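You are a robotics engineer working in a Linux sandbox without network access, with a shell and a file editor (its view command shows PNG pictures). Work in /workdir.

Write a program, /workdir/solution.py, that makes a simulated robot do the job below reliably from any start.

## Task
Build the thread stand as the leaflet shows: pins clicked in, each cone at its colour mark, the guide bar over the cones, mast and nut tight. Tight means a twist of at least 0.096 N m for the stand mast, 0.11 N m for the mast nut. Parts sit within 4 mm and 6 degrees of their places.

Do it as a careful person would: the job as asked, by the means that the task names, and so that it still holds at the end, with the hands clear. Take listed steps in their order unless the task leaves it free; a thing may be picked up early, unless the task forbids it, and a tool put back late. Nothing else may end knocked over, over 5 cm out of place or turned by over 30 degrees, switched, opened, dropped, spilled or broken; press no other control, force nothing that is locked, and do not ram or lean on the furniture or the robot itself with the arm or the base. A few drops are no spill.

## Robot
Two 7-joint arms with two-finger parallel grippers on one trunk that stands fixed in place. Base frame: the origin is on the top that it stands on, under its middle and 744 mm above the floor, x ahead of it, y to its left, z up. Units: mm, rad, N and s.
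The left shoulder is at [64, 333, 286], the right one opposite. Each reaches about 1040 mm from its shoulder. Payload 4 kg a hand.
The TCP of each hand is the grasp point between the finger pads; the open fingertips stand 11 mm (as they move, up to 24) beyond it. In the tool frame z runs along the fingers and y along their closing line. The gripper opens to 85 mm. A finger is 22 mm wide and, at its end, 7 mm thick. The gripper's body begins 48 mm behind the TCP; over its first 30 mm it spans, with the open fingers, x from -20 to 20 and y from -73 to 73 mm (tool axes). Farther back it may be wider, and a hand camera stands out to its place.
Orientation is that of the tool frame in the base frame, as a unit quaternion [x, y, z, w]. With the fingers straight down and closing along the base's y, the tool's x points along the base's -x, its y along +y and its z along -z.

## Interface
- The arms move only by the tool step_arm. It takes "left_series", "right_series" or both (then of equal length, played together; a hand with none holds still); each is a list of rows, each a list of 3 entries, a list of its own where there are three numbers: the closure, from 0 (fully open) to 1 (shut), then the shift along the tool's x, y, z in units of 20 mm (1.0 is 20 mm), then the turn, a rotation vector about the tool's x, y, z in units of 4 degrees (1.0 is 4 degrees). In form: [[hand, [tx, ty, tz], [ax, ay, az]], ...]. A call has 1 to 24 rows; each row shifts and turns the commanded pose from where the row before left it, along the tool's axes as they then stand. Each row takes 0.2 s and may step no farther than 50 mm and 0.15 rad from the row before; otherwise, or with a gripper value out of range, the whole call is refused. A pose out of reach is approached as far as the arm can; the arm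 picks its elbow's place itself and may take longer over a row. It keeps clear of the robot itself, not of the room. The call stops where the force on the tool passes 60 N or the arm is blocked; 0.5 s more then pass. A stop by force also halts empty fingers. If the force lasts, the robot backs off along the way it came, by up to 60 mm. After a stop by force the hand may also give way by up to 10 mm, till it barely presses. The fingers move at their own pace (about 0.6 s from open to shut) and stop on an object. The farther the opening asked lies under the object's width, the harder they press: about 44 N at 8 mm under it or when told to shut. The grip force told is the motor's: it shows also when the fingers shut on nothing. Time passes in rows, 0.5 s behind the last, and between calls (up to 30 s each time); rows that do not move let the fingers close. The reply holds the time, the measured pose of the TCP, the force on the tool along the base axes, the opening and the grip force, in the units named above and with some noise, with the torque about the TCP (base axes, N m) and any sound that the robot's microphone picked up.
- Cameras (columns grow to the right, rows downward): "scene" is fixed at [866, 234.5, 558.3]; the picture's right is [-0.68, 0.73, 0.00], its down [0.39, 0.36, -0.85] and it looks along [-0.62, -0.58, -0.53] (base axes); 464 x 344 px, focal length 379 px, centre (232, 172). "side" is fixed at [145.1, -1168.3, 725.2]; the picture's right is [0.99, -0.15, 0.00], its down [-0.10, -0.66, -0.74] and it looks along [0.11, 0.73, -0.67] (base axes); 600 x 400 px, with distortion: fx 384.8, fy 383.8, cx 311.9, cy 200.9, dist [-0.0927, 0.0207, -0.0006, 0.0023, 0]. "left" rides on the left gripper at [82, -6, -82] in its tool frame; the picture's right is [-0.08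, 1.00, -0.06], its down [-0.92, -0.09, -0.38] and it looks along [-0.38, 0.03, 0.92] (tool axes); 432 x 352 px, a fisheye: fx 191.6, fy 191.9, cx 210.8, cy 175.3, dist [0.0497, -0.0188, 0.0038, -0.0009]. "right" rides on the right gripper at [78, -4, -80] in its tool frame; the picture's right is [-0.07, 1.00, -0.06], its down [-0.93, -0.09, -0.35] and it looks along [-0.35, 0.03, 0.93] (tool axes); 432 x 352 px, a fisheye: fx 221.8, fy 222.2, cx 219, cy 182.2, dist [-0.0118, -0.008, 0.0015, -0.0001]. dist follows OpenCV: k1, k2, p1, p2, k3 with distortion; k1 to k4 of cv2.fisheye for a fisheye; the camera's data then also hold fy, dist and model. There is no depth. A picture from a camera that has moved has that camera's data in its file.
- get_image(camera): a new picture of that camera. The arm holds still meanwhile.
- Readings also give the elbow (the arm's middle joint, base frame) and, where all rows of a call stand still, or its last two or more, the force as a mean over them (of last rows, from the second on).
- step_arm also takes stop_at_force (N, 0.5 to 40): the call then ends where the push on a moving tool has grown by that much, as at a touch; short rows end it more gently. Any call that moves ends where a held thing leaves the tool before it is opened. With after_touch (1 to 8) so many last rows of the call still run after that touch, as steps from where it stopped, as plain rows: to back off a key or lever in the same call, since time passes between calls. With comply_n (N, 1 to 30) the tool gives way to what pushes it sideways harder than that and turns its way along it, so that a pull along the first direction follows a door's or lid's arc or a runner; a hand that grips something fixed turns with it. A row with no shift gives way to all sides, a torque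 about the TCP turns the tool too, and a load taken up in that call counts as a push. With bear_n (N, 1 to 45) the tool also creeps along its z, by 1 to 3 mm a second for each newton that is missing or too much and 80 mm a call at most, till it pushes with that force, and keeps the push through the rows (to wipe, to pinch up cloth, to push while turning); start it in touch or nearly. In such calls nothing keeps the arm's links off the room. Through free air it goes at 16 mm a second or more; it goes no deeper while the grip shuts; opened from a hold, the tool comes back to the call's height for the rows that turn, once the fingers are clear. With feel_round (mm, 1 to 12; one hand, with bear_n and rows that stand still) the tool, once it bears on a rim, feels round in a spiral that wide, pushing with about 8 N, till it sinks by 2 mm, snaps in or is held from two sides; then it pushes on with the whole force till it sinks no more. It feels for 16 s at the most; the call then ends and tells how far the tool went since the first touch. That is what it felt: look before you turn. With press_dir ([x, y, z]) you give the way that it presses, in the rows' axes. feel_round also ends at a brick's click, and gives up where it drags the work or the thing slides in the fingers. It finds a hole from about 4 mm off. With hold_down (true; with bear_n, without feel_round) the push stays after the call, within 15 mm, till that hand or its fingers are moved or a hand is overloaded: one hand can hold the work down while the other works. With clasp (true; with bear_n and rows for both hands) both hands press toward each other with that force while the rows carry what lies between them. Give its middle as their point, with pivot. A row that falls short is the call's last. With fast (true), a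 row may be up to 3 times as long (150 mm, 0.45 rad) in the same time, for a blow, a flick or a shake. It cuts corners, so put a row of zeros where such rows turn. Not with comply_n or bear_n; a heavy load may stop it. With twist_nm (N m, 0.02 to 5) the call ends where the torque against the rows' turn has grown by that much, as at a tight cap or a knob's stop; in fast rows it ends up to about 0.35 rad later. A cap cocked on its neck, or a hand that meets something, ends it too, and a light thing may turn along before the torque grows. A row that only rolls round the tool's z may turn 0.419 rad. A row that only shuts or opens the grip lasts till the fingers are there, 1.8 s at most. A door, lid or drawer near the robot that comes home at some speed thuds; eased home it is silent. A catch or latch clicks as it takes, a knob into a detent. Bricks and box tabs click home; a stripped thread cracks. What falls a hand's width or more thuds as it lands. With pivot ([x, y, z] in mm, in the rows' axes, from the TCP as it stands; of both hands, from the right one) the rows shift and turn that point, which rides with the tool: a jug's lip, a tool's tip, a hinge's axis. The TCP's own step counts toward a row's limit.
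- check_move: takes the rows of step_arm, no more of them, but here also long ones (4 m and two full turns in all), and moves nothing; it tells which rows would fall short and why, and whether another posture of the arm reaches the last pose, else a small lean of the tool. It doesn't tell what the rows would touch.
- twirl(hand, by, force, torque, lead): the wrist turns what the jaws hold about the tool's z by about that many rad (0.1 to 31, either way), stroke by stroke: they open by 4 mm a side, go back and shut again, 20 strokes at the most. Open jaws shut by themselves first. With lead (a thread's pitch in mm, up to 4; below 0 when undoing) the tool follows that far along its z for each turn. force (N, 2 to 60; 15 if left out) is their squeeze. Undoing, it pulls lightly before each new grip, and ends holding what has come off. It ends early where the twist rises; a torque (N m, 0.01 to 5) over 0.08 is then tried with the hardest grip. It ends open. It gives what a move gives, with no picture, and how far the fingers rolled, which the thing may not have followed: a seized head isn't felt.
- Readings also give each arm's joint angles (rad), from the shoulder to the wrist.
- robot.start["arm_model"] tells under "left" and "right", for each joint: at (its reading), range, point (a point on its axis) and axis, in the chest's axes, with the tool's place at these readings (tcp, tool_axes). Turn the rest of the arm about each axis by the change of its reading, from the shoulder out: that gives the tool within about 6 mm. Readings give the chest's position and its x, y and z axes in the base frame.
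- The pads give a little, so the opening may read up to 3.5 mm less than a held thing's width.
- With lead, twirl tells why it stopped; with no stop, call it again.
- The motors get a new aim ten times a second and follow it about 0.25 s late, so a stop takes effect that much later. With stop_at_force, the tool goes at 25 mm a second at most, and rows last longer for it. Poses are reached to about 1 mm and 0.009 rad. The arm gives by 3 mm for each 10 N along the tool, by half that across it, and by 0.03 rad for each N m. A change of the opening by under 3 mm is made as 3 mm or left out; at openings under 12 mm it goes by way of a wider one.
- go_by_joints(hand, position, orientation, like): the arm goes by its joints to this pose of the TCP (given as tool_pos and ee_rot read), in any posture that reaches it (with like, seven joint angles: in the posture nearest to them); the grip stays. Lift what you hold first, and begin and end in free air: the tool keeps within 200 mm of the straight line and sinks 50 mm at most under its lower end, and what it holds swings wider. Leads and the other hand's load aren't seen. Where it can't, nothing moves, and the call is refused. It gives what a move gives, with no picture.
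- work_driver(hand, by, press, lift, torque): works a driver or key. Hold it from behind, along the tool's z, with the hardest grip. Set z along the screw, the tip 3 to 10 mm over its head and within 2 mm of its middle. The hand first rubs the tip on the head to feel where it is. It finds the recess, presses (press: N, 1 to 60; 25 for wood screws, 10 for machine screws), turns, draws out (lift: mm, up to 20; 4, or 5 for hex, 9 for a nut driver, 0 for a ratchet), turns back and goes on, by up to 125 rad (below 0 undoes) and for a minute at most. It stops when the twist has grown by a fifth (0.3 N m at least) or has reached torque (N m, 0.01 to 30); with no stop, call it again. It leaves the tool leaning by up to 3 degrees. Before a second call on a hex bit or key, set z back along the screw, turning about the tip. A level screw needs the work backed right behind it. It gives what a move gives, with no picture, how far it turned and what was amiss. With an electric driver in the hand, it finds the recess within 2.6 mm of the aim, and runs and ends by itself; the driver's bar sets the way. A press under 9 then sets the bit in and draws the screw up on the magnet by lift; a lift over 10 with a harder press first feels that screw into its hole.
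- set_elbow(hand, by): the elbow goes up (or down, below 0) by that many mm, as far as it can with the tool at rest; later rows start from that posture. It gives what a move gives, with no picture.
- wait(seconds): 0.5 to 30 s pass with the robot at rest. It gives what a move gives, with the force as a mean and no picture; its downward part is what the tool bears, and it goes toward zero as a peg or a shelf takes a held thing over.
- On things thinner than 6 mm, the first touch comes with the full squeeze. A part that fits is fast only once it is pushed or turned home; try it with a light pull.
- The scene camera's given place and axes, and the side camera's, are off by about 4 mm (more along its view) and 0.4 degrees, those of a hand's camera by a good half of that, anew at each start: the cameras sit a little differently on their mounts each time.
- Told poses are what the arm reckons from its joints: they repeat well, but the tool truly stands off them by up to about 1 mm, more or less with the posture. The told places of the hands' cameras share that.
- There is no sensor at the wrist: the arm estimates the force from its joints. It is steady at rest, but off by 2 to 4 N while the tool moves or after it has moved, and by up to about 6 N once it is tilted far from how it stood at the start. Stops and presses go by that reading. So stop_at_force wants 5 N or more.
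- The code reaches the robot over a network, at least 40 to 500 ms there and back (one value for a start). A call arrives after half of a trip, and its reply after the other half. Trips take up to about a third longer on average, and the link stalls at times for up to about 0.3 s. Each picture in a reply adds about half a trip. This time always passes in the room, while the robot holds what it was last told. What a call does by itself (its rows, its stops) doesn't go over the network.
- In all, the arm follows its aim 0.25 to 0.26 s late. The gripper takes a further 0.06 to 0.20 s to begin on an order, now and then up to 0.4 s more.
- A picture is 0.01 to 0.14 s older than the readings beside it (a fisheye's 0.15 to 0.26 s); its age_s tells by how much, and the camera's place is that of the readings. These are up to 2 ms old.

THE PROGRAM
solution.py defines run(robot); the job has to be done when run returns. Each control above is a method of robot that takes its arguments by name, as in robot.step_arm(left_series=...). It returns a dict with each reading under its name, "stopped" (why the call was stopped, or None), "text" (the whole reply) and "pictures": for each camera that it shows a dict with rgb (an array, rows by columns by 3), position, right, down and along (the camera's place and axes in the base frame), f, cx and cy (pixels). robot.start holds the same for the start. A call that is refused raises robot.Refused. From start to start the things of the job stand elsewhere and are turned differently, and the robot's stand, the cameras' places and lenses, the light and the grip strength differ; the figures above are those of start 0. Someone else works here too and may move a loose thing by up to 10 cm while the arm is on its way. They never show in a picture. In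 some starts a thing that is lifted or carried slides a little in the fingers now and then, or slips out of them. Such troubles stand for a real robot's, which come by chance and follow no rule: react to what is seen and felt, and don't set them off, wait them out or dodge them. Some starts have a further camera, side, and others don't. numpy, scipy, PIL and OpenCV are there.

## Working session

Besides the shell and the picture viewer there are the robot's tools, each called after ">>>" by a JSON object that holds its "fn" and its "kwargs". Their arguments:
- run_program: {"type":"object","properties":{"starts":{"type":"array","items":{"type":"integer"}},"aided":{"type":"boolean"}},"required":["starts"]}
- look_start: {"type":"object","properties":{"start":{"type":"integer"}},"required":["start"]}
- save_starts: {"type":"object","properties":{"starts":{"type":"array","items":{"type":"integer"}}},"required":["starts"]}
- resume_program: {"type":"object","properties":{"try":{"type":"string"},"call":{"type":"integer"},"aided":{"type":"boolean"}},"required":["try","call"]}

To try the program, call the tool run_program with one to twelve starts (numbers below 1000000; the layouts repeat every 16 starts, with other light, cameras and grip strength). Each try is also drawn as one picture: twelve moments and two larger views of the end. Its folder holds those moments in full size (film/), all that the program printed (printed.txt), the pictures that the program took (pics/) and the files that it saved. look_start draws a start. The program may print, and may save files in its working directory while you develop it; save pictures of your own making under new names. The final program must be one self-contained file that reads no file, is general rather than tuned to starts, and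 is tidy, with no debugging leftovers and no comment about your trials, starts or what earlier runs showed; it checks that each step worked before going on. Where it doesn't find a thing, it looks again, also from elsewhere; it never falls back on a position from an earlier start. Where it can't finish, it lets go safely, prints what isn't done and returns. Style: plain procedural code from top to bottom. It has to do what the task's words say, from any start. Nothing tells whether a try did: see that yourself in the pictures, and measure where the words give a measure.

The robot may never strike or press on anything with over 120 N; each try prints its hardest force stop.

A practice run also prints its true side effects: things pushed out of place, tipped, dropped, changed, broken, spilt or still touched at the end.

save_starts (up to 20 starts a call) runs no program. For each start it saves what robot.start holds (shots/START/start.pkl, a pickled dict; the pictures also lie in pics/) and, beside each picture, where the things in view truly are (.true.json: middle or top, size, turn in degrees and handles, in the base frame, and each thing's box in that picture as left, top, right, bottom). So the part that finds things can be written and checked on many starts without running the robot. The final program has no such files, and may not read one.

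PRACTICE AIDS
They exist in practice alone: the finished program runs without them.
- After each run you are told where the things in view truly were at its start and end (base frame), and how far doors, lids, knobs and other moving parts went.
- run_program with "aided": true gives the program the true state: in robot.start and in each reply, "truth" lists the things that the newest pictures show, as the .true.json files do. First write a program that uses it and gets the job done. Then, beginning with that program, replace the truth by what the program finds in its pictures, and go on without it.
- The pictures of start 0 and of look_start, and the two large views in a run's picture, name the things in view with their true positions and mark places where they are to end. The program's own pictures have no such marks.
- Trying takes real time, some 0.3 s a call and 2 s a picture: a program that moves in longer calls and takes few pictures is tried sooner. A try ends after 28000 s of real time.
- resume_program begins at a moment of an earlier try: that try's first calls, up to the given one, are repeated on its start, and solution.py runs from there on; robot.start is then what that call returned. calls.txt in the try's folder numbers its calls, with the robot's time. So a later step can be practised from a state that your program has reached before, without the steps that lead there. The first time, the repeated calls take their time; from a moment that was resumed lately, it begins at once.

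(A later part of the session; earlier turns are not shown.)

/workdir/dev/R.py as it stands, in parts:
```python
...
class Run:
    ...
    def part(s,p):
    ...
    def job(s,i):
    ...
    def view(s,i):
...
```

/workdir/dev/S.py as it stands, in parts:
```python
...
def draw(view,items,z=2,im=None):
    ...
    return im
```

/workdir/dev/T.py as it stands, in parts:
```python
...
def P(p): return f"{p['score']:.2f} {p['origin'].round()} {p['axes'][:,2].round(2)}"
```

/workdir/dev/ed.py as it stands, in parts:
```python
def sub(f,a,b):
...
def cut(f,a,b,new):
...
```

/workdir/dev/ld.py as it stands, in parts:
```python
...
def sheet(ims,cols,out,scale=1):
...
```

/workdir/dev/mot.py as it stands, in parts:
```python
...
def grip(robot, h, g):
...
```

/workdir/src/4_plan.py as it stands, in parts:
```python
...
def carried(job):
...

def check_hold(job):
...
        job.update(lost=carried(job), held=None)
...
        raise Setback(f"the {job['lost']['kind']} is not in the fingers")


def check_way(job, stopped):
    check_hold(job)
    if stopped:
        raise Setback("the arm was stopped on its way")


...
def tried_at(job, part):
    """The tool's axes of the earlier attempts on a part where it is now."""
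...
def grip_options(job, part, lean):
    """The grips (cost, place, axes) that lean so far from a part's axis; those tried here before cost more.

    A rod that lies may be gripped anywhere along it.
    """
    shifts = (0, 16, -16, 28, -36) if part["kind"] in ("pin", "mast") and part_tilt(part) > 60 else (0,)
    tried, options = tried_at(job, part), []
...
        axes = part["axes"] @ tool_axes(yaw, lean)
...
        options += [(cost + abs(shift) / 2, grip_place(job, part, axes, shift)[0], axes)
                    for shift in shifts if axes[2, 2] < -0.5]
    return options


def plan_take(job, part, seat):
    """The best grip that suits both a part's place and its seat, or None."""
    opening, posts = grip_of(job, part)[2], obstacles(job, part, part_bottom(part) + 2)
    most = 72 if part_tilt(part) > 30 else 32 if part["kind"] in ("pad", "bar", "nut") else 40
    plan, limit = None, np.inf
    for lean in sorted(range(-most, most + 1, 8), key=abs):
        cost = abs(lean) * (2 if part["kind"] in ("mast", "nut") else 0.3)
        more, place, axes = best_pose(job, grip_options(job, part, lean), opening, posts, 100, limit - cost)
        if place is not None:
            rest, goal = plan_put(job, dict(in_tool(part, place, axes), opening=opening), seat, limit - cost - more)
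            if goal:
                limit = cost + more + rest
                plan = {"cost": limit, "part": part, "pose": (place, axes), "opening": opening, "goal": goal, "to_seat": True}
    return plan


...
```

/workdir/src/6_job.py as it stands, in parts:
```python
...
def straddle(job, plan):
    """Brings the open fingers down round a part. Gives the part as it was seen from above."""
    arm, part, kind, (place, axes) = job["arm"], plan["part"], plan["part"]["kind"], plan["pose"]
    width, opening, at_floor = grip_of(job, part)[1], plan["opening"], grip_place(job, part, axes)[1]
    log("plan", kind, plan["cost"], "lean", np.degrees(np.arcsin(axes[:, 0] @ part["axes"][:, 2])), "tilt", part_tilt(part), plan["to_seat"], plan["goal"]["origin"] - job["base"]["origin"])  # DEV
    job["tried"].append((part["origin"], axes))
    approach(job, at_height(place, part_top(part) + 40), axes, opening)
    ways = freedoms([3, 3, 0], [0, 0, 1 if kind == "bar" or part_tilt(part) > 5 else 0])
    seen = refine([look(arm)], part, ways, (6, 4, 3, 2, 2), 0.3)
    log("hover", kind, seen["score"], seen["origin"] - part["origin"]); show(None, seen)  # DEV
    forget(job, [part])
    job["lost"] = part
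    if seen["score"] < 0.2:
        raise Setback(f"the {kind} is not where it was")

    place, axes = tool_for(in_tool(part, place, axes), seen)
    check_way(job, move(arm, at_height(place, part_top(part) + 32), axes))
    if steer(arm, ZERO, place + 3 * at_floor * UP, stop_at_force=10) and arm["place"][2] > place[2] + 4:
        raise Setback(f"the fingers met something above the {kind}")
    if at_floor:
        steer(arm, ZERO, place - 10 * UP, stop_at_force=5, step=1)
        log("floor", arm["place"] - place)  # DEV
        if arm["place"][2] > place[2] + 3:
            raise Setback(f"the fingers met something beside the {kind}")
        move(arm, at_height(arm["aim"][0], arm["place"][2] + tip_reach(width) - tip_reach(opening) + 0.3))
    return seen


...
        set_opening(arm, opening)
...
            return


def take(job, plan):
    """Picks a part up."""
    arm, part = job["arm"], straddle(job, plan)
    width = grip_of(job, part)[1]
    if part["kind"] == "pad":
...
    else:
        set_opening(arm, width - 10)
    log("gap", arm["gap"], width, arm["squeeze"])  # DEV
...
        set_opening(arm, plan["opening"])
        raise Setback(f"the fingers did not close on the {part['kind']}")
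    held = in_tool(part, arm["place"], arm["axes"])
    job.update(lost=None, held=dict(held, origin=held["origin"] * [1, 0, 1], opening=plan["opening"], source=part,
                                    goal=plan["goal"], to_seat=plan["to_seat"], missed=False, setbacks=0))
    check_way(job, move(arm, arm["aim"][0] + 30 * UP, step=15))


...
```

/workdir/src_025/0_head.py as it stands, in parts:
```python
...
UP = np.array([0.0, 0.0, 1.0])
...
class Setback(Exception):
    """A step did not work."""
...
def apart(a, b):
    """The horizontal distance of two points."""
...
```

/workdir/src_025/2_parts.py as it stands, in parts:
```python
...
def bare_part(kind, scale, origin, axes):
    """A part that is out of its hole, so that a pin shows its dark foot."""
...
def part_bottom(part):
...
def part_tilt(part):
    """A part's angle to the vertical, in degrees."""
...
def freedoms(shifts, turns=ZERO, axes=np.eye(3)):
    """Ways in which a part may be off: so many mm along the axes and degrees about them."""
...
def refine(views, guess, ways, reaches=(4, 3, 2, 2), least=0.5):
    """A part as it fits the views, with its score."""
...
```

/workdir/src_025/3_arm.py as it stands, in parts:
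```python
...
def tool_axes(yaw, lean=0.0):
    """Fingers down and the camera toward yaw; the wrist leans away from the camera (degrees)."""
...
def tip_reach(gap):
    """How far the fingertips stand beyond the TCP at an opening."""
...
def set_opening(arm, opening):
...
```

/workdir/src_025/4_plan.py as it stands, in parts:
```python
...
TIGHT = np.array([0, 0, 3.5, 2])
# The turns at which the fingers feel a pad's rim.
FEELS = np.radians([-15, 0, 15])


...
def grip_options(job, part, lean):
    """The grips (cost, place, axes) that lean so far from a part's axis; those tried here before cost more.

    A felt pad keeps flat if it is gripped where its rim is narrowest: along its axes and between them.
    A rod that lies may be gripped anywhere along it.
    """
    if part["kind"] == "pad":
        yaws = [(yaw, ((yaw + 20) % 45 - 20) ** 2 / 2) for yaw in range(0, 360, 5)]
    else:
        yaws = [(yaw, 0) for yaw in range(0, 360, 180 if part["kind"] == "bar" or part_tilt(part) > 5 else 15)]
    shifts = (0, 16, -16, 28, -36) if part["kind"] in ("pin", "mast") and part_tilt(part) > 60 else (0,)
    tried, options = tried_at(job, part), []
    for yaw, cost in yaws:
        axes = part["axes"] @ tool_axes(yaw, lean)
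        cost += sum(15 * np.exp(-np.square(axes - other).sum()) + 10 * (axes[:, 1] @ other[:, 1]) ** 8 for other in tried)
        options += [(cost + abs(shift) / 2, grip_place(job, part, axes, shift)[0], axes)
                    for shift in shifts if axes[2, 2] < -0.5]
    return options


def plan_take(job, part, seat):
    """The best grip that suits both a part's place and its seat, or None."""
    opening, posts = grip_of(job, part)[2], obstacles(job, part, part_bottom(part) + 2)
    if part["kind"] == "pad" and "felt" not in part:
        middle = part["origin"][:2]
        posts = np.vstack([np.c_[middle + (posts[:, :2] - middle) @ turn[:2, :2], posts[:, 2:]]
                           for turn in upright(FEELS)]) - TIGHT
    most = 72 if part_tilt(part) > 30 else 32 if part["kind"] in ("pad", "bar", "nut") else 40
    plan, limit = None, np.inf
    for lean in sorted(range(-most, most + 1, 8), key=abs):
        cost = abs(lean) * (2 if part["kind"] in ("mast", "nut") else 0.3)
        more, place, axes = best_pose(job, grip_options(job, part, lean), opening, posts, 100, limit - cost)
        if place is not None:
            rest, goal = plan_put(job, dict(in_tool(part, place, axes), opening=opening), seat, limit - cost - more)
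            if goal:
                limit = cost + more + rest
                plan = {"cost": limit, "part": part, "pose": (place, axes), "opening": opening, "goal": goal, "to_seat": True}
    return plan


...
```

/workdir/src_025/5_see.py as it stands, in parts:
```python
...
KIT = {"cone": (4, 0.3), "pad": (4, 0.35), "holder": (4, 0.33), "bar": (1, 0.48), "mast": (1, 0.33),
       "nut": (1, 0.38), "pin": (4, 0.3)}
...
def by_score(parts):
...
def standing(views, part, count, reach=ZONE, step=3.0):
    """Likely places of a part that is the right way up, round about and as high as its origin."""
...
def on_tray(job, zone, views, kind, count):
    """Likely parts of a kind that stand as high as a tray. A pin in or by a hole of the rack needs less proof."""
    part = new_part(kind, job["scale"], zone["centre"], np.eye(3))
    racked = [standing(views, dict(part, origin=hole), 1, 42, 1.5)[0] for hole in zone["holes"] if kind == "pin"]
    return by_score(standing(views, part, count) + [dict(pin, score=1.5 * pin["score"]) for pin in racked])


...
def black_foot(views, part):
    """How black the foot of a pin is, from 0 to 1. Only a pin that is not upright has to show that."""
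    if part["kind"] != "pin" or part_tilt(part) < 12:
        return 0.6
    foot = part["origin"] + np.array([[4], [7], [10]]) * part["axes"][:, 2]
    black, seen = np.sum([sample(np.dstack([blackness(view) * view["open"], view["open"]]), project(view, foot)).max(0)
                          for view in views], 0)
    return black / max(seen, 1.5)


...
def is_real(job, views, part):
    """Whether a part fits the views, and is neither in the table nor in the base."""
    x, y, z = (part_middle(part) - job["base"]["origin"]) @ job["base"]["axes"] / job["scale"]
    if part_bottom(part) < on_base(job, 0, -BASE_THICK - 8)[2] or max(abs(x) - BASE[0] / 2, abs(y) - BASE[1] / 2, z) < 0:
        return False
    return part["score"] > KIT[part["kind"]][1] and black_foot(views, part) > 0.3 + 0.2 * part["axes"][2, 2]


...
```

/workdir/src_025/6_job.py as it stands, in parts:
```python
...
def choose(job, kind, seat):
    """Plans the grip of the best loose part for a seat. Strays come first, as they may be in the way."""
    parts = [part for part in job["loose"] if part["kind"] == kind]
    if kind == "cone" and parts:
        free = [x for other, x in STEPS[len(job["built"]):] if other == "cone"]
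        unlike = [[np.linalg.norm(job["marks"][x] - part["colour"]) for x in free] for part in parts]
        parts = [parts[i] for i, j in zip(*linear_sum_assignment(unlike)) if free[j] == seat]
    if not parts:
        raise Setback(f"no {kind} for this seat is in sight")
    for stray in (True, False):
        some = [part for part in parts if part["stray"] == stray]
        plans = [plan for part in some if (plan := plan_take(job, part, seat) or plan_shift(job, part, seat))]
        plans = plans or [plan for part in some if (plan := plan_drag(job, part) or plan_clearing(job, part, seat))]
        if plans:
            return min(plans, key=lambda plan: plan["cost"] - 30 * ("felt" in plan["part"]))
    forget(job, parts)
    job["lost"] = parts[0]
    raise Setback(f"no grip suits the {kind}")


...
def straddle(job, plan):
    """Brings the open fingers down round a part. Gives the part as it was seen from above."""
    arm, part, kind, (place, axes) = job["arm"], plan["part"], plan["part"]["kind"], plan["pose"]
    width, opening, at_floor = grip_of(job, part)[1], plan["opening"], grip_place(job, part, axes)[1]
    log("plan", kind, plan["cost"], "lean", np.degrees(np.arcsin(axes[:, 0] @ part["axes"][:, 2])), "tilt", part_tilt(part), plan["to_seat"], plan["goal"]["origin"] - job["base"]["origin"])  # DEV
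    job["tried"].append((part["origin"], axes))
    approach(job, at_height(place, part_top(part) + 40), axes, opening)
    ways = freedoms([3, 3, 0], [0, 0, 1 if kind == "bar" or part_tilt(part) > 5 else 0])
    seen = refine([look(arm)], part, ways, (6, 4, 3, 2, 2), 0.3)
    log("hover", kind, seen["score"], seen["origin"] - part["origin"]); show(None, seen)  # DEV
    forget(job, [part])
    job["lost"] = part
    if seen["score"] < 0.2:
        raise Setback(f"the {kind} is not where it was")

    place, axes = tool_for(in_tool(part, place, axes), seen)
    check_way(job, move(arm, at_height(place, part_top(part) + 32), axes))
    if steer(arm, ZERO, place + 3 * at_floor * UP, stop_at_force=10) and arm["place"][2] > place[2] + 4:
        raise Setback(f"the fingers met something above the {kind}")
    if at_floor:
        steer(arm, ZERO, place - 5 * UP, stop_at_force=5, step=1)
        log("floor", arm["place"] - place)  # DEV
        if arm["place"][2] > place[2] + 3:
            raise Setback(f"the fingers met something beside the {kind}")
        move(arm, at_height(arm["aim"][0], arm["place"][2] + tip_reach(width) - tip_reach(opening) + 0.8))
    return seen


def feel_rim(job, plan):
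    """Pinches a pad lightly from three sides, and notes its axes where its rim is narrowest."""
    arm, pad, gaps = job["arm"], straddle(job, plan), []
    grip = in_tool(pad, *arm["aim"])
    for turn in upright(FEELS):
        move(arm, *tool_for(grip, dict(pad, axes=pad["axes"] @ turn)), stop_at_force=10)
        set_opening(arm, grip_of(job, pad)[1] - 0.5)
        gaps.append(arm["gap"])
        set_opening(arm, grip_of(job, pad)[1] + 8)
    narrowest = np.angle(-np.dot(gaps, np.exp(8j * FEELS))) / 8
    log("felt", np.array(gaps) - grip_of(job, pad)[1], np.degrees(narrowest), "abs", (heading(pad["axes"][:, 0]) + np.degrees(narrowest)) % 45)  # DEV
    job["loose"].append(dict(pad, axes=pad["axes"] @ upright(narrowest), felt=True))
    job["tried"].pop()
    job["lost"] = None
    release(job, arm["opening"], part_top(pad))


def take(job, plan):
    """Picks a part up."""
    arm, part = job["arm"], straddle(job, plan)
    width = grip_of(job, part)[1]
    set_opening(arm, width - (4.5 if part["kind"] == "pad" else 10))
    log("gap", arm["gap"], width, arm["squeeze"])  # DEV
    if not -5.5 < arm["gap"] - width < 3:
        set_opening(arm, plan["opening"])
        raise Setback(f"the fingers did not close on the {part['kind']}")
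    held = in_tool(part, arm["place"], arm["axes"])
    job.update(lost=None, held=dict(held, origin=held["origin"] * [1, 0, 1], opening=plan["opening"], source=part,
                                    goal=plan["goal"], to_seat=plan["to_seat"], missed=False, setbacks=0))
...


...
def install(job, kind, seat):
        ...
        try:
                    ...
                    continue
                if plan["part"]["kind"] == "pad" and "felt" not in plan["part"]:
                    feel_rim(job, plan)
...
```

```bash
cd /workdir/dev && grep -c "feel_rim" ../src/6_job.py && python - <<'E'
from ed import *
sub('4_plan.py','''# The turns at which the fingers feel a pad's rim.
FEELS = np.radians([-15, 0, 15])
''','')
cut('4_plan.py','    if part["kind"] == "pad" and "felt"','    most = 72','')
cut('4_plan.py','''    A felt pad keeps flat''','''        options += [(cost + abs(shift)''','''    A rod that lies may be gripped anywhere along it.
    """
    shifts = (0, 16, -16, 28, -36) if part["kind"] in ("pin", "mast") and part_tilt(part) > 60 else (0,)
    tried, options = tried_at(job, part), []
    for yaw in range(0, 360, 180 if part["kind"] == "bar" or part_tilt(part) > 5 else 15):
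        axes = part["axes"] @ tool_axes(yaw, lean)
        cost = sum(15 * np.exp(-np.square(axes - other).sum()) + 10 * (axes[:, 1] @ other[:, 1]) ** 8 for other in tried)
''')
cut('4_plan.py','def check_hold(','def check_way(','''def check_hold(job):
    """Notices a part that has left the fingers, keeps where that was, and opens them."""
    if job["held"] and (job["arm"]["squeeze"] < 1.2 or job["arm"]["gap"] < 4):
        job.update(lost=carried(job), held=None)
        set_opening(job["arm"], job["lost"]["opening"])
        raise Setback(f"the {job['lost']['kind']} is not in the fingers")


''')
sub('6_job.py',''' - 30 * ("felt" in plan["part"]))''',')')
cut('6_job.py','                if plan["part"]["kind"] == "pad" and "felt"','                take(job, plan)','')
sub('6_job.py','place - 5 * UP, stop_at_force=5','place - 10 * UP, stop_at_force=5')
sub('6_job.py','tip_reach(opening) + 0.8))','tip_reach(opening) + 0.3))')
cut('6_job.py','def feel_rim(','def take(','''def pinch(arm, width):
    """Closes the fingers a little farther each time, till they just hold. Felt creases in a firmer grip."""
    for opening in width + np.arange(1.6, -4, -1.1):
        set_opening(arm, opening + 5)
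        set_opening(arm, opening)
        if arm["squeeze"] > 3:
            return


''')
sub('6_job.py','''    set_opening(arm, width - (4.5 if part["kind"] == "pad" else 10))
''','''    if part["kind"] == "pad":
        pinch(arm, width)
    else:
        set_opening(arm, width - 10)
''')
sub('6_job.py','''    if not -5.5 < arm["gap"] - width < 3:''','''    if arm["squeeze"] < 2 or not -5.5 < arm["gap"] - width < 4:''')
E
cd /workdir; sh dev/build.sh && python dev/names.py; cat dev/sb.py; python dev/sb.py 025/77 "pin 52.0 1" 40 | cut -c1-260
```

```text
2
undefined set()
unused {None, 'run'}
import sys,re
# sb.py 017/53 [from-step-label] [n]: only the steps with setbacks, compact
name=sys.argv[1].replace('/','_start');n=int(sys.argv[3]) if len(sys.argv)>3 else 60
t=open(f'/workdir/runs/{name}/log.txt').read()
out=[]
blocks=t.split('===== ')[1:]
for i,b in enumerate(blocks):
    if 'SETBACK' in b or 'search' in b or 'FAULT' in b or not b.split('\n')[0].endswith(' 0'):
        for l in ('== '+b).split('\n'):
            if not l or l.startswith(('   .','travel','  wall','off','depth','pressed')): continue
            if l.startswith('stand') and float(l.split()[1])>.45: continue
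            if l.startswith('  view'): out[-1]+=' v'+l.split()[1];continue
            l=re.sub(r'array|\(|\)','',l);l=re.sub(r'\.(?=[,\]])','',l);l=re.sub(r' +',' ',l).replace('[ ','[').replace(', ',',')
            if l.startswith('search'): l=re.sub(r'\.\d+(?=[ \]])','',l)[:118]
            out.append(l[:150] if not l.startswith('exam') else l[:l.rindex('[')])
s=sys.argv[2] if len(sys.argv)>2 else ''
k=next(i for i,l in enumerate(out) if l.startswith('== '+s))
print('\n'.join(out[k:k+n]))
== pin 52.0 1
SETBACK no pin for this seat is in sight
== pin 52.0 2
SETBACK no pin for this seat is in sight
== pin 52.0 3
SETBACK no pin for this seat is in sight
== pin 52.0 4
SETBACK no pin for this seat is in sight
== pin 52.0 5
SETBACK no pin for this seat is in sight
== pin 52.0 6
SETBACK no pin for this seat is in sight
== pin 52.0 7
SETBACK no pin for this seat is in sight
== pin 52.0 8
SETBACK no pin for this seat is in sight
== pin 52.0 9
SETBACK no pin for this seat is in sight
== pin 52.0 10
SETBACK no pin for this seat is in sight
== pin 52.0 11
SETBACK no pin for this seat is in sight
== pin 52.0 12
SETBACK no pin for this seat is in sight
== pin 52.0 13
SETBACK no pin for this seat is in sight
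== pin 52.0 14
SETBACK no pin for this seat is in sight
== pin 52.0 15
SETBACK no pin for this seat is in sight
== pin 52.0 16
SETBACK no pin for this seat is in sight
== pin 52.0 17
SETBACK no pin for this seat is in sight
== pin 52.0 18
SETBACK no pin for this seat is in sight
== pin 52.0 19
SETBACK no pin for this seat is in sight
```

```bash
cd /workdir; ls -ld --time-style=+%H:%M runs/025_start7[247]/film.png runs/02[6-9]*/film.png | awk '{print $6,$7}'; python dev/sb.py 025/77 "pin 52.0 0" 22 | cut -c1-200; python dev/sb.py 025/82 "pin -128.0 0" 45 | cut -c1-170 | grep -v "^search"
```

```text
00:00 runs/025_start72/film.png
00:00 runs/025_start74/film.png
00:00 runs/025_start77/film.png
00:00 runs/026_start72/film.png
00:00 runs/027_start75/film.png
00:00 runs/028_start72/film.png
00:00 runs/029_start72/film.png
== pin 52.0 0
plan pin 8.02 lean -24.0 tilt 0.11 True [3.48 49.23 -8.54] v87
hover pin 0.42 [0.3 -0.29 0. ]
gap 10.9 11.39 36.2
FAULT 2,'carry' 0.53,0
SETBACK the pin is not in the fingers
== pin 52.0 1
SETBACK no pin for this seat is in sight
== pin 52.0 2
SETBACK no pin for this seat is in sight
== pin 52.0 3
SETBACK no pin for this seat is in sight
== pin 52.0 4
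SETBACK no pin for this seat is in sight
== pin 52.0 5
SETBACK no pin for this seat is in sight
== pin 52.0 6
SETBACK no pin for this seat is in sight
== pin 52.0 7
SETBACK no pin for this seat is in sight
== pin 52.0 8
SETBACK no pin for this seat is in sight
== pin -128.0 0
plan pin 2.43 lean -8.0 tilt 0.2 True [-11.52 -122.55 -8.65] v60
hover pin 0.51 [-0.74 0.55 0. ]
gap 11.0 11.54 30.4
FAULT 3,'carry' 0.73,135 v61
placed 0.1 [-0.17 -0.09 7.32] [0.14 -0.26 0. ] high 0.1 7.79 v62 v63
placed 0.08 [-0.22 0.11 -1.6 ] [0.51 0.11 -0. ] high 0.05 8.32
SETBACK the pin is not on its seat
== pin -128.0 1 v64 v65 v66
examined pin 0.29 [174.56 -501.51 10.62] [0.35 0.1 0.93] bottom -7.29 black 0.26  v70 v71 v72
examined pin 0.31 [131.16 -343.31 15.89] [-0.09 -1. 0.01] bottom -5.58 black 0.34 
plan pin 2.58 lean -8.0 tilt 0.07 True [-11.56 -122.55 -8.65] v73
hover pin 0.61 [-0.57 0.37 0. ]
gap 11.8 11.54 30.5 v74
held 0.56 [0.08 0.09 -0. ] free 0.58 [-0.25 0.1 -0.15] [-0. -0.42 -0. ] v75
placed 0.61 [-0.19 0.42 7.57] [-0.5 -0.18 -0. ] high 0.61 8.35 v76
placed 0.54 [-0.05 0.15 -0.35] [-0.25 0.13 -0. ] high 0.54 -0.35
== pin 128.0 0
SETBACK no grip suits the pin
== pin 128.0 1 v77 v78 v79
examined pin 0.3 [103.2 -704. 5.42] [0.13 0.99 0.01] bottom -16.17 black 0.0  v83 v84 v85
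examined pin 0.31 [124.71 -611.24 21.75] [-0.12 -0.99 0. ] bottom 0.0 black 0.32 
plan pin 29.89 lean 48.0 tilt 90.0 True [11.63 122.54 -8.65] v86
hover pin 0.29 [0.71 1.46 0. ]
floor [0.08 -0.26 2.04]
gap 0.0 11.54 25.0
SETBACK the fingers did not close on the pin
== pin 128.0 2 v87 v88 v89
tray 0.6 [-327.01 -52.9 -13.46] True
examined pin 0.44 [-14.4 -484.72 -0.37] [0.36 0.93 0. ] bottom -22.12 black 0.91 
SETBACK no grip suits the pin
== pin 128.0 3 v93 v94 v95
examined pin 0.25 [105.37 -601.99 17.78] [0.13 -0.52 0.84] bottom -1.03 black 0.36  v99 v100 v101
examined pin 0.24 [100.81 -717.05 21.75] [0.13 0.99 0. ] bottom 0.0 black 0.0  v102 v103 v104
tray 0.62 [-326.97 -52.83 -13.46] True
examined pin 0.39 [-14.33 -486.82 -0.37] [0.28 0.96 0. ] bottom -22.12 black 0.9 
SETBACK no grip suits the pin
== pin 128.0 4 v108 v109 v110
examined pin 0.12 [190.03 -405.32 -3.39] [0.09 0.29 0.95] bottom -20.95 black 0.0  v114 v115
```

```bash
cd /workdir; grep -H "^examined pin" runs/025*/log.txt | sed 's/runs.025_start//; s/.log.txt:examined pin//; s/  */ /g; s/\[\]//' | awk '$2>0.24' ; python dev/sb.py 025/77 "pin -52.0 0" 18 | cut -c1-170
```

```text
74 0.43 [ 110.96 -866.55 5.35] [-0. -0. 1.] bottom -13.19 black 0.6 
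75 0.44 [ 190.47 -550.3 24.32] [-0.88 0.48 0. ] bottom 0.0 black 0.74 
75 0.36 [ 305.19 -510.67 2.05] [0.59 0.81 0. ] bottom -22.27 black 0.54 
77 0.35 [ 167.43 -575.13 12.59] [ 0.56 -0.35 0.75] bottom -7.18 black 0.42 
77 0.46 [ 215.58 -610.67 7.96] [-0.65 0.74 0.18] bottom -13.45 black 0.3 
77 0.46 [ 215.45 -610.79 8.52] [-0.65 0.73 0.18] bottom -12.82 black 0.3 
77 0.3 [ 191. -274.6 15.02] [0.26 0.32 0.91] bottom -3.41 black 0.0 
77 0.25 [ 99.7 -293.89 38.97] [ 0.06 -0.15 0.99] bottom 21.85 black 0.6 
79 0.49 [ 270.35 -454.48 -7.13] [ 0. -0. 1.] bottom -21.7 black 0.6 
82 0.43 [ 153.85 -518.43 21.75] [0.29 0.96 0. ] bottom 0.0 black 0.5 
82 0.36 [ 276.7 -578.89 -0.37] [ 0.55 0.83 -0. ] bottom -22.12 black 0.57 
82 0.39 [ 270.37 -408.33 -0.37] [ 0.39 -0.92 0. ] bottom -22.12 black 0.58 
82 0.29 [ 174.56 -501.51 10.62] [0.35 0.1 0.93] bottom -7.29 black 0.26 
82 0.31 [ 131.16 -343.31 15.89] [-0.09 -1. 0.01] bottom -5.58 black 0.34 
82 0.3 [ 103.2 -704. 5.42] [0.13 0.99 0.01] bottom -16.17 black 0.0 
82 0.31 [ 124.71 -611.24 21.75] [-0.12 -0.99 0. ] bottom 0.0 black 0.32 
82 0.44 [ -14.4 -484.72 -0.37] [0.36 0.93 0. ] bottom -22.12 black 0.91 
82 0.25 [ 105.37 -601.99 17.78] [ 0.13 -0.52 0.84] bottom -1.03 black 0.36 
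82 0.39 [ -14.33 -486.82 -0.37] [0.28 0.96 0. ] bottom -22.12 black 0.9 
82 0.41 [ -13.39 -485.58 -0.37] [0.26 0.96 0. ] bottom -22.12 black 0.97 
82 0.28 [ 9.32 -400.25 -6.78] [ 0.05 -0.94 0.34] bottom -27.63 black 0.07 
82 0.32 [ 96.74 -664.32 16.61] [ 0.52 -0.04 0.85] bottom -2.1 black 0.18 
82 0.35 [ 257.49 -252.04 21.75] [-0.07 -1. 0. ] bottom 0.0 black 0.0 
83 0.41 [ 126.16 -694.51 7.27] [ 0.73 0.68 -0. ] bottom -13.29 black 0.53 
83 0.41 [ 221.64 -320.78 20.55] [ 0.97 -0.22 0. ] bottom 0.0 black 0.54 
83 0.41 [ 80.95 -664.71 1.53] [ 0. -0. 1.] bottom -13.34 black 0.6 
83 0.35 [ 240.62 -251.23 20.55] [-0.56 -0.83 0. ] bottom 0.0 black 0.52 
83 0.44 [ 287.13 -494.49 -1.28] [ 0.68 0.73 -0. ] bottom -21.83 black 0.39 
== pin -52.0 0
plan pin 7.21 lean -24.0 tilt 0.13 True [-3.36 -49.24 -8.54] v29
hover pin 0.55 [-0.3 -0.13 0. ]
gap 11.2 11.39 36.1
FAULT 1,'carry' 0.27,125
SETBACK the pin is not in the fingers
== pin -52.0 1 v30 v31 v32
tray 0.62 [-303.49 -116.01 -13.29] True
search pin [188 -722 3] 0 [0.27,[169,-566,1],31,0.25,[213,-607,-6],1,0.24,[169,-573,14],32,0.24,[213,-607,4],1,0.24,[2 v33 v34 v35
examined pin 0.35 [167.43 -575.13 12.59] [0.56 -0.35 0.75] bottom -7.18 black 0.42  v36 v37 v38
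examined pin 0.21 [212.82 -607.08 6.48] [-0.03 0.06 1. ] bottom -10.18 black 0.6  v39 v40 v41
search pin [239 -399 3] 0 [0.4,[213,-608,8],26,0.39,[217,-609,13],86,0.26,[187,-580,-5],37,0.26,[186,-566,8],35,0.22,[ v42 v43 v44
examined pin 0.46 [215.58 -610.67 7.96] [-0.65 0.74 0.18] bottom -13.45 black 0.3  v45 v46 v47
examined pin 0.46 [215.45 -610.79 8.52] [-0.65 0.73 0.18] bottom -12.82 black 0.3  v48 v49 v50
tray 0.78 [329.09 -70.33 -13.29] False
search pin [233 -72 3] 0 [0.12,[191,-275,3],0,0.12,[248,-310,3],0,0.11,[251,162,29],29,0.11,[21,-59,3],0,0.1,[339,-173 v51 v52 v53
examined pin 0.3 [191. -274.6 15.02] [0.26 0.32 0.91] bottom -3.41 black 0.0  v54 v55 v56
examined pin 0.21 [248.17 -274.91 -0.71] [0.06 -0.31 0.95] bottom -18.64 black 0.0  v57 v58 v59
```

```bash
cd /workdir/dev; python R.py 3 0.9 025/77:42,43:raw 025/77:44
```

```text
(no output)
```

View /workdir/dev/a.png

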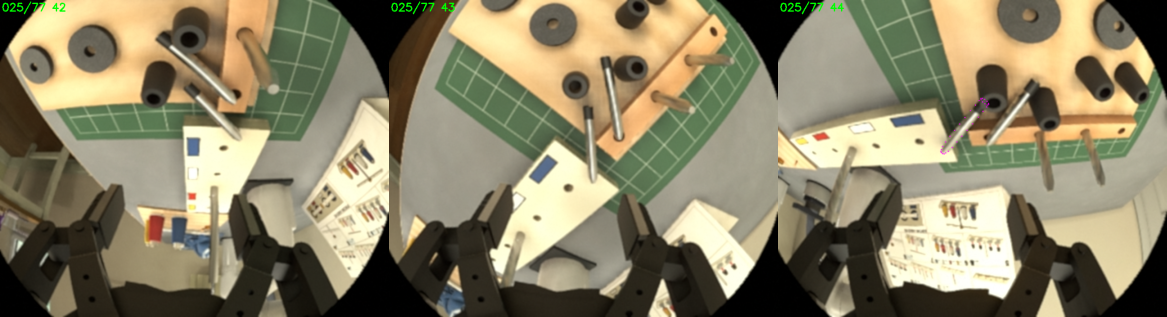

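```bash
cd /workdir/dev; cat p20.py | cut -c1-250; timeout 500 python p20.py 2>&1 | cut -c1-140 | tail -50
```

```text
from T import *
import re
S.log=lambda *a:0
for name in sys.argv[1:]:
    r=Run(name.replace('/','_start'));vs=[];n=0
    for l in open(r.dir+'/log.txt'):
        if l.startswith('  view'): vs.append(int(l.split()[1]))
        if l.startswith('search'): far=vs[-3:] or far;vs=[]
        if l.startswith('examined'):
            if l.split()[1]=='pin' and vs and n<5:
                n+=1;o,a=[np.array(x.split(),float) for x in re.findall(r'\[(.*?)\]',l)[:2]];a=unit(a);j=r.job(vs[-1]);[z.setdefault('posts',[]) for z in j['zones']]
                g=bare_part('pin',j['scale'],o,rotation(unit(np.cross(UP,a))*np.arccos(a[2])))
                views=[without(r.view(i),j['loose'][:-1 if 0 else None]+j['built']) for i in (vs+far)[:4]]
                p=examine(j,[g],views);foot=p['origin']+np.array([[4],[7],[10]])*p['axes'][:,2]
                b=np.mean([sample(blackness(v),project(v,foot)).max() for v in views])
                if p['score']>.27 or float(l.split()[2])>.27: print(name,vs[0],l.split()[2],'->',P(p),f"b{b:.2f} z{part_bottom(p)-j['base']['origin'][2]:.0f}",'REAL'*bool(p['score']>.3 and black_foot(views,p)>.3+.2*p['axes'][2,2]),'moved'*bool(np.lin
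            vs=[]
```

```bash
cd /workdir/dev; python - <<'E'
s=open('p20.py').read()
i=s.index("                b=np.mean");j=s.index("            vs=[]",i)
s=s[:i]+"""                b=black_foot(views,p);c=p['axes'][2,2];old=p['score']>.3 and b>.3+.2*c;m=p['score']+.4*min(b,.6)-.04*c
                if p['score']>.24: print(name,vs[0],P(p),f"b{b:.2f} z{part_bottom(p)-j['base']['origin'][2]:.0f} m{m:.2f}",'OLD'*bool(old))
"""+s[j:]
open('p20.py','w').write(s)
E
(timeout 560 python p20.py $(cd ../runs; grep -l "^examined pin" 018*/log.txt | sed 's/_start/\//; s/.log.txt//') > o1.txt 2>&1 & timeout 560 python p20.py $(cd ../runs; grep -l "^examined pin" 017*/log.txt | sed 's/_start/\//; s/.log.txt//') > o2.txt 2>&1; wait); cat o1.txt o2.txt | sed 's/  */ /g' | awk '{m=$0; sub(/.* m/,"",m); if (m+0>0.38) print}'
```

```text
018/60 40 0.38 [211. 273. 23.] [-0.88 0.48 0. ] b0.68 z0 m0.62 OLD
018/61 29 0.58 [ 196. -485. 16.] [ 0. -0. 1.] b0.60 z0 m0.78 OLD
018/61 49 0.41 [ 269. -692. 8.] [0.4 0.92 0. ] b0.71 z-13 m0.65 OLD
018/61 60 0.36 [ 190. -612. 2.] [ 0. -0. 1.] b0.60 z-13 m0.56 OLD
018/61 71 0.46 [ 287. -450. -1.] [0.21 0.98 0. ] b0.44 z-22 m0.63 OLD
018/63 30 0.56 [ 153. -458. 20.] [ 0.87 -0.49 0. ] b0.75 z0 m0.80 OLD
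018/68 26 0.48 [226. 36. 7.] [0. 0. 1.] b0.60 z-13 m0.68 OLD
018/68 37 0.37 [ 167. -124. 7.] [-0. 0.01 1. ] b0.60 z-14 m0.57 OLD
018/68 48 0.37 [ 78. -22. 3.] [0.86 0.27 0.44] b0.90 z-22 m0.59 OLD
018/68 51 0.36 [ 78. -22. 3.] [0.86 0.27 0.43] b0.70 z-22 m0.58 OLD
018/71 48 0.25 [218. 50. 39.] [0.36 0.47 0.81] b1.00 z23 m0.45 
018/71 59 0.28 [257. 136. -3.] [ 0.39 -0.92 0. ] b0.44 z-22 m0.45 
017/48 32 0.47 [ 195. -389. 19.] [-0.03 0.03 1. ] b0.60 z-0 m0.67 OLD
017/48 39 0.53 [ 194. -388. 17.] [-0.03 0.02 1. ] b0.60 z-2 m0.73 OLD
017/48 50 0.34 [ 202. -334. 6.] [ 0.25 -0.24 0.94] b0.28 z-14 m0.42 
017/48 56 0.33 [ 92. -605. 4.] [-0. 0.01 1. ] b0.60 z-14 m0.53 OLD
017/50 25 0.33 [ 130. -358. 17.] [0.09 1. 0. ] b0.46 z-5 m0.51 OLD
017/51 52 0.38 [ 111. -283. -0.] [ 0. -1. 0.] b0.53 z-22 m0.59 OLD
017/51 57 0.39 [ 99. -683. 19.] [0.12 0.99 0.01] b0.81 z-2 m0.63 OLD
017/52 31 0.32 [191. 357. 20.] [-0.34 -0.38 -0.86] b0.13 z-78 m0.41 
017/52 43 0.34 [ 167. -123. 7.] [ 0.14 -0.09 0.99] b0.60 z-14 m0.54 OLD
017/53 39 0.39 [ 99. -644. 6.] [-0.11 0.99 0. ] b0.75 z-14 m0.63 OLD
017/53 50 0.38 [ 45. -568. 0.] [-0.01 -0. 1. ] b0.60 z-14 m0.58 OLD
017/53 66 0.39 [ 99. -644. 6.] [-0.11 0.99 0. ] b0.69 z-14 m0.63 OLD
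017/53 72 0.36 [ 99. -644. 6.] [-0.11 0.99 0. ] b0.77 z-14 m0.60 OLD
017/53 78 0.36 [ 99. -644. 6.] [-0.11 0.99 0. ] b0.81 z-14 m0.60 OLD
017/56 27 0.42 [268. 11. 13.] [-0.08 1. 0. ] b0.54 z-14 m0.64 OLD
017/56 38 0.48 [280. 195. 21.] [-0. -0. 1.] b0.60 z0 m0.68 OLD
017/59 29 0.35 [ 109. -796. 6.] [-0. 0.01 1. ] b0.60 z-13 m0.55 OLD
017/59 40 0.32 [ 111. -735. 5.] [-0.01 0.01 1. ] b0.60 z-14 m0.52 OLD
017/59 64 0.37 [ 185. -561. 3.] [ 0.99 -0.11 0. ] b0.85 z-22 m0.61 OLD
```

```bash
cd /workdir/dev; python - <<'E'
from ed import *
sub('5_see.py','''    return part["score"] > KIT[part["kind"]][1] and black_foot(views, part) > 0.3 + 0.2 * part["axes"][2, 2]
''','''    doubt = 0.4 * max(0.5 + 0.1 * part["axes"][2, 2] - black_foot(views, part), 0)
    return part["score"] - doubt > KIT[part["kind"]][1] - 0.02 * job["in vain"]
''')
sub('5_see.py','        return 0.6\n','        return 1.0\n')
E
cd ..; python dev/sb.py 025/74 "pin" 12 | cut -c1-170; python dev/sb.py 025/75 "pin" 16 | grep -v ^search| cut -c1-170;  python dev/sb.py 025/79 "pin" 26 | grep -v ^search| cut -c1-170; grep -B4 "no way" runs/025_start76/log.txt | cut -c1-150
```

```text
== pin 128.0 0
SETBACK no grip suits the pin
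== pin 128.0 1 v34 v35 v36
tray 0.75 [357.13 -20.47 -12.95] False
search pin [225 -156 5] 0 [0.21,[57,-325,6],0,0.17,[74,-342,6],0,0.13,[89,-335,6],0,0.1,[133,-176,-2],3,0.09,[147,-174 v37 v38 v39
examined pin 0.15 [62.21 -322.84 8.61] [-0.02 -0.01 1. ] bottom -10.04 black 0.6  v40
no view [127.49 -313.66 167.85] it found no way there; nothing moved v41
examined pin 0.19 [92.01 -328.91 20.6 ] [0.02 0.11 0.99] bottom 1.53 black 0.6  v42 v43 v44
search pin [263 -472 5] 0 [0.19,[219,-515,19],1,0.18,[219,-515,6],0,0.15,[218,-515,-3],0,0.13,[335,-592,6],0,0.13,[219 v45 v46 v47
examined pin 0.12 [220.88 -528.39 14.6 ] [0.18 0.57 0.8 ] bottom -6.9 black 0.0  v48 v49 v50
examined pin 0.14 [336.06 -579.73 -2.87] [-0.02 -0.35 0.94] bottom -23.19 black 0.0  v51 v52 v53
tray 0.56 [-302.32 -3.51 -12.95] True
== pin -128.0 0
plan pin 0.02 lean -0.0 tilt 0.06 True [-11.3 -123.44 -8.72] v30
hover pin 0.21 [2.38 -1.06 0. ]
gap 11.2 11.62 41.8 v31
held 0.6 [-0.93 0.05 -0. ] free 0.57 [1.66 0.02 -0.16] [0. 1.6 0. ] v32
placed 0.1 [-0.08 -0.06 -0.02] [0.02 -0.03 0. ] high 0.1 -0.02 v33 v34
placed 0.08 [-0.12 0.12 0.91] [-0.42 0.23 0. ] high 0.08 0.91
SETBACK the pin is not on its seat
== pin -128.0 1 v35 v36 v37
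examined pin 0.44 [190.47 -550.3 24.32] [-0.88 0.48 0. ] bottom 0.0 black 0.74 
plan pin 51.64 lean -75.0 tilt 90.0 False [87.86 -116.1 -16.46] v41
hover pin 0.42 [-0.43 0.34 0. ]
floor [0.07 -0.23 -1.08]
gap 11.2 11.62 42.1
== pin -128.0 2 v42 v43 v44
== pin 52.0 0
plan pin 7.75 lean -24.0 tilt 0.1 True [2.29 49.39 -8.56] v26
hover pin 0.36 [-0.4 1.06 0. ]
gap 11.2 11.41 45.3
SETBACK the pin is not in the fingers
== pin 52.0 1 v27 v28 v29
examined pin 0.49 [270.35 -454.48 -7.13] [0. -0. 1] bottom -21.7 black 0.6 
plan pin 7.75 lean -24.0 tilt 0.2 True [2.29 49.39 -8.56] v33
hover pin 0.5 [-0.31 0.05 0. ]
gap 11.2 11.41 44.7 v34
held 0.55 [-0.26 -0.2 0. ] free 0.55 [-0.34 -0.19 0.17] [-0. -0.3 -0. ] v35
placed 0.61 [-0.21 0.22 8.29] [0.07 -0.02 0. ] high 0.61 8.44 v36
placed 0.4 [-0.14 0.23 5.1 ] [0.19 0.15 -0. ] high 0.4 5.1
== pin -128.0 0
plan pin 2.44 lean -8.0 tilt 0.39 True [-5.58 -121.57 -8.56] v37
hover pin 0.53 [-0.58 0.52 0. ]
gap 11.2 11.41 45.0 v38
held 0.38 [-0.36 0.06 -0. ] free 0.69 [-7.02 0.27 12.95] [-0. -7.5 -0. ]
SETBACK the pin slid in the fingers
== pin -128.0 1 v39
held 0.47 [-0.05 0.31 -0. ] free 0.56 [6.23 0.29 18.32] [-0. 4.71 -0. ]
SETBACK the pin did not go on
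== pin -128.0 2 v40
held 0.52 [-1.02 -0.3 -0. ] free 0.52 [-11.98 -0.22 16.18] [-0. -9.15 0. ] v41
placed 0.29 [-0.32 0.25 1.61] [-0.43 -0.01 -0. ] high 0.4 13.69 v42
  wall 5741 MB 334
plan pad 82.7 lean 32.0 tilt 0.0 True [  27.43 -121.42   70.99]
travel [129.63 210.53  42.02] top 182.02 400 3
   . 1713.9 l [125.7, 210.8, 182.1] F [-1.8, 0.1, -4.3] g 58.0 0.0 q [-0.4  1.  -1.9  2.3  0.5  1.3  1.4]
SETBACK it found no way there; nothing moved
--
   . 2676.5 l [348.6, 230.8, 231.2] F [0.4, 0.1, -4.0] g 28.0 29.7 q [0.9 0.1 0.  2.2 0.7 1.  1.1]
   . 2678.8 l [294.0, 367.9, 194.6] F [-0.1, -1.1, -3.3] g 28.0 30.2 q [0.5 0.1 0.1 2.3 0.5 1.  1.4]
   . 2681.3 l [202.1, 425.9, 172.4] F [1.3, 0.3, -4.5] g 28.0 30.5 q [-0.1  0.2  0.   2.3  0.3  1.1  1.7]
   . 2683.9 l [132.3, 413.1, 164.6] F [-0.2, 1.2, -5.1] g 28.0 30.0 q [-0.7  0.3 -0.1  2.3  0.1  1.1  2. ]
SETBACK it found no way there; nothing moved
   . 2685.5 l [132.4, 413.3, 215.0] F [-2.0, 0.8, -5.5] g 28.0 30.2 q [-0.7  0.2 -0.1  2.2  0.1  1.3  2. ]
===== holder 128.0 2
  wall 6896 MB 334
travel [156.51 450.47 148.98] top 188.98 100 4
SETBACK it found no way there; nothing moved
```

```bash
cd /workdir; python dev/sb.py 025/74 "pin" 22 | tail -10 | cut -c1-170; awk '/view 30/{f=1} f; /view 32/{exit}' runs/025_start75/log.txt | sed 's/q \[.*\]//' | cut -c1-120; cd dev; python - <<'E'
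from T import *
r=Run('025_start74');j=r.job(33);print([(p['kind'],P(p)) for p in j['loose'] if p['kind'] in('pin',)])
r=Run('025_start75');j=r.job(29);print([(p['kind'],P(p)) for p in j['loose'] if p['kind'] in('pin',)],[z['holes'] for z in j['zones']])
E
python R.py 3 0.9 025/75:30-32
```

```text
search pin [245 -790 5] 0 [0.3,[112,-867,6],0,0.22,[109,-748,6],1,0.21,[110,-749,17],2,0.18,[107,-689,19],1,0.17,[108, v54 v55 v56
examined pin 0.43 [110.96 -866.55 5.35] [-0. -0. 1] bottom -13.19 black 0.6 
plan pin 4.81 lean -16.0 tilt 0.07 True [-3.67 118.31 -8.32] v57
hover pin 0.47 [0.13 -0. 0. ]
gap 10.9 11.1 38.4 v58
held 0.45 [-0.02 0.06 0. ] free 0.45 [-0.04 0.07 -0.2 ] [0. -0.27 0. ] v59
placed 0.44 [-0.27 0.23 8.73] [-0.41 -0.08 -0. ] high 0.41 10.51 v60
placed 0.57 [-0.03 0.3 -0.74] [0.11 -0.12 -0. ] high 0.57 -0.74
== pad -52.0 1
plan pad 42.68 lean 8.0 tilt 0.0 True [1.39 -48.06 67.5 ] v62
  view 30
hover pin 0.21 [ 2.38 -1.06  0.  ]
   . 471.2 r [93.0, -614.4, 128.6] F [-0.3, -0.2, 0.1] g 26.0 0.1 
   . 473.5 r [91.7, -614.3, 86.0] F [0.0, 0.6, 0.1] g 26.0 0.1 
   . 474.8 r [91.7, -614.4, 86.3] F [-0.2, 0.6, 0.5] g 11.2 41.8 
gap 11.2 11.62 41.8
   . 475.8 r [91.4, -614.4, 116.6] F [0.1, 1.1, -1.0] g 11.2 42.1 
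travel [ 205.93 -517.16  128.98] top 136.6 100 2
   . 476.7 r [91.5, -614.2, 136.9] F [-0.8, 0.2, -1.2] g 11.2 42.0 
   . 478.4 r [206.3, -517.3, 136.3] F [-1.1, -0.1, -0.7] g 11.2 41.8 
   . 479.2 r [205.8, -516.8, 128.7] F [-0.2, 0.1, 0.7] g 11.2 41.5 
   . 480.1 r [205.9, -517.0, 128.7] F [-0.1, 0.2, 0.7] g 11.2 41.2 
  view 31
stand 0.77 [ 0.14 -0.15  0.  ] 0.0
held 0.6 [-0.93  0.05 -0.  ] free 0.57 [ 1.66  0.02 -0.16] [0.  1.6 0. ]
   . 481.6 r [206.6, -517.8, 112.0] F [0.1, 0.0, -0.2] g 11.2 41.4 
   . 482.4 r [207.7, -517.9, 106.2] F [0.1, 0.7, -0.7] g 11.2 41.5 
   . 483.3 r [206.8, -518.8, 103.2] F [-0.3, 0.5, 0.9] g 11.2 42.0 
off [-0.25 -0.9   3.28]
   . 484.8 r [207.2, -518.2, 94.3] F [-1.2, -0.1, 1.2] g 11.2 41.9  stopped in row 1 (right hand): TOUCH
depth 5.62 over home [ 0.15 -0.31  8.91]
   . 485.8 r [206.8, -517.2, 94.3] F [-0.5, -0.2, 0.4] g 26.0 0.0 
   . 486.8 r [206.4, -516.4, 147.2] F [-0.7, 0.6, -0.2] g 26.0 0.1 
   . 487.6 r [206.4, -516.6, 146.9] F [-0.6, 0.5, 0.4] g 26.0 0.1 
  view 32
[('pin', '0.36 [  57. -325.    6.] [-0.  0.  1.]')]
[('pin', '0.40 [ 111. -673.    5.] [0. 0. 1.]'), ('pin', '0.37 [  90. -613.    5.] [-0. -0.  1.]')] [[], [], array([[ 107.28, -795.82,    4.96],
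       [ 109.28, -733.88,    4.96],
       [ 111.28, -671.93,    4.96],
       [ 113.28, -609.98,    4.96]])]
```

View /workdir/dev/a.png

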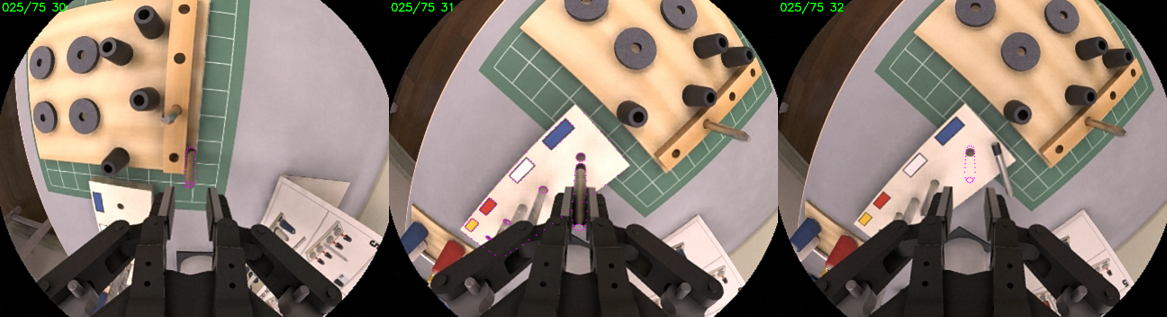

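```bash
cd /workdir/dev; python - <<'E'
from T import *
r=Run('025_start75');ims=[]
for i,(x,y) in ((30,(210,185)),(31,(212,200))):
    v=r.view(i);p=r.part(r.shows[i][0])
    for raw in (1,0):
        im=cv2.resize(v['rgb'].astype(np.uint8),None,fx=6,fy=6,interpolation=cv2.INTER_CUBIC)
        if not raw: im=draw(v,[(p['outline'],p['origin'],p['axes'])],6,im)
        ims.append(im[(y-40)*6:(y+40)*6,(x-22)*6:(x+22)*6])
    b=bare_part('pin',r.scale,p['origin'],p['axes'])
    print(i,[(z,round(refine([v],dict(b,origin=p['origin']+z*UP),freedoms([1,1,0]),(3,2),.2)['score'],2)) for z in range(-15,10,3)])
sheet(ims,4,'a.png',.8)
E
```

```text
30 [(-15, 0.23), (-12, 0.28), (-9, 0.28), (-6, 0.26), (-3, 0.23), (0, 0.25), (3, 0.28), (6, 0.27), (9, 0.26)]
31 [(-15, 0.42), (-12, 0.43), (-9, 0.39), (-6, 0.42), (-3, 0.55), (0, 0.65), (3, 0.55), (6, 0.4), (9, 0.4)]
```

View /workdir/dev/a.png

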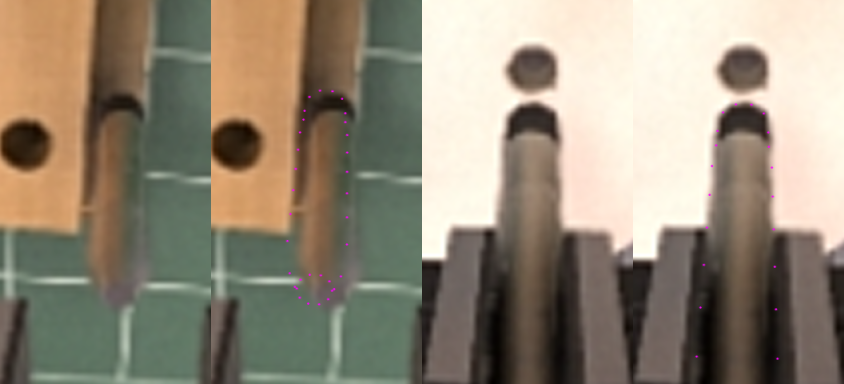

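```bash
cd /workdir/dev; python - <<'E'
from ed import *
sub('5_see.py','''    return by_score(standing(views, part, count) + [dict(pin, score=1.5 * pin["score"]) for pin in racked])
''','''    free = [guess for guess in standing(views, part, count) if apart(guess["origin"], job["arm"]["shoulder"]) > 55]
    return by_score(free + [dict(pin, score=1.5 * pin["score"]) for pin in racked])
''')
E
cd /workdir; grep -c "doubt" src/5_see.py; sh dev/build.sh && python dev/names.py; rm -rf src_030; cp -r src src_030
```

```text
2
undefined set()
unused {None, 'run'}
```

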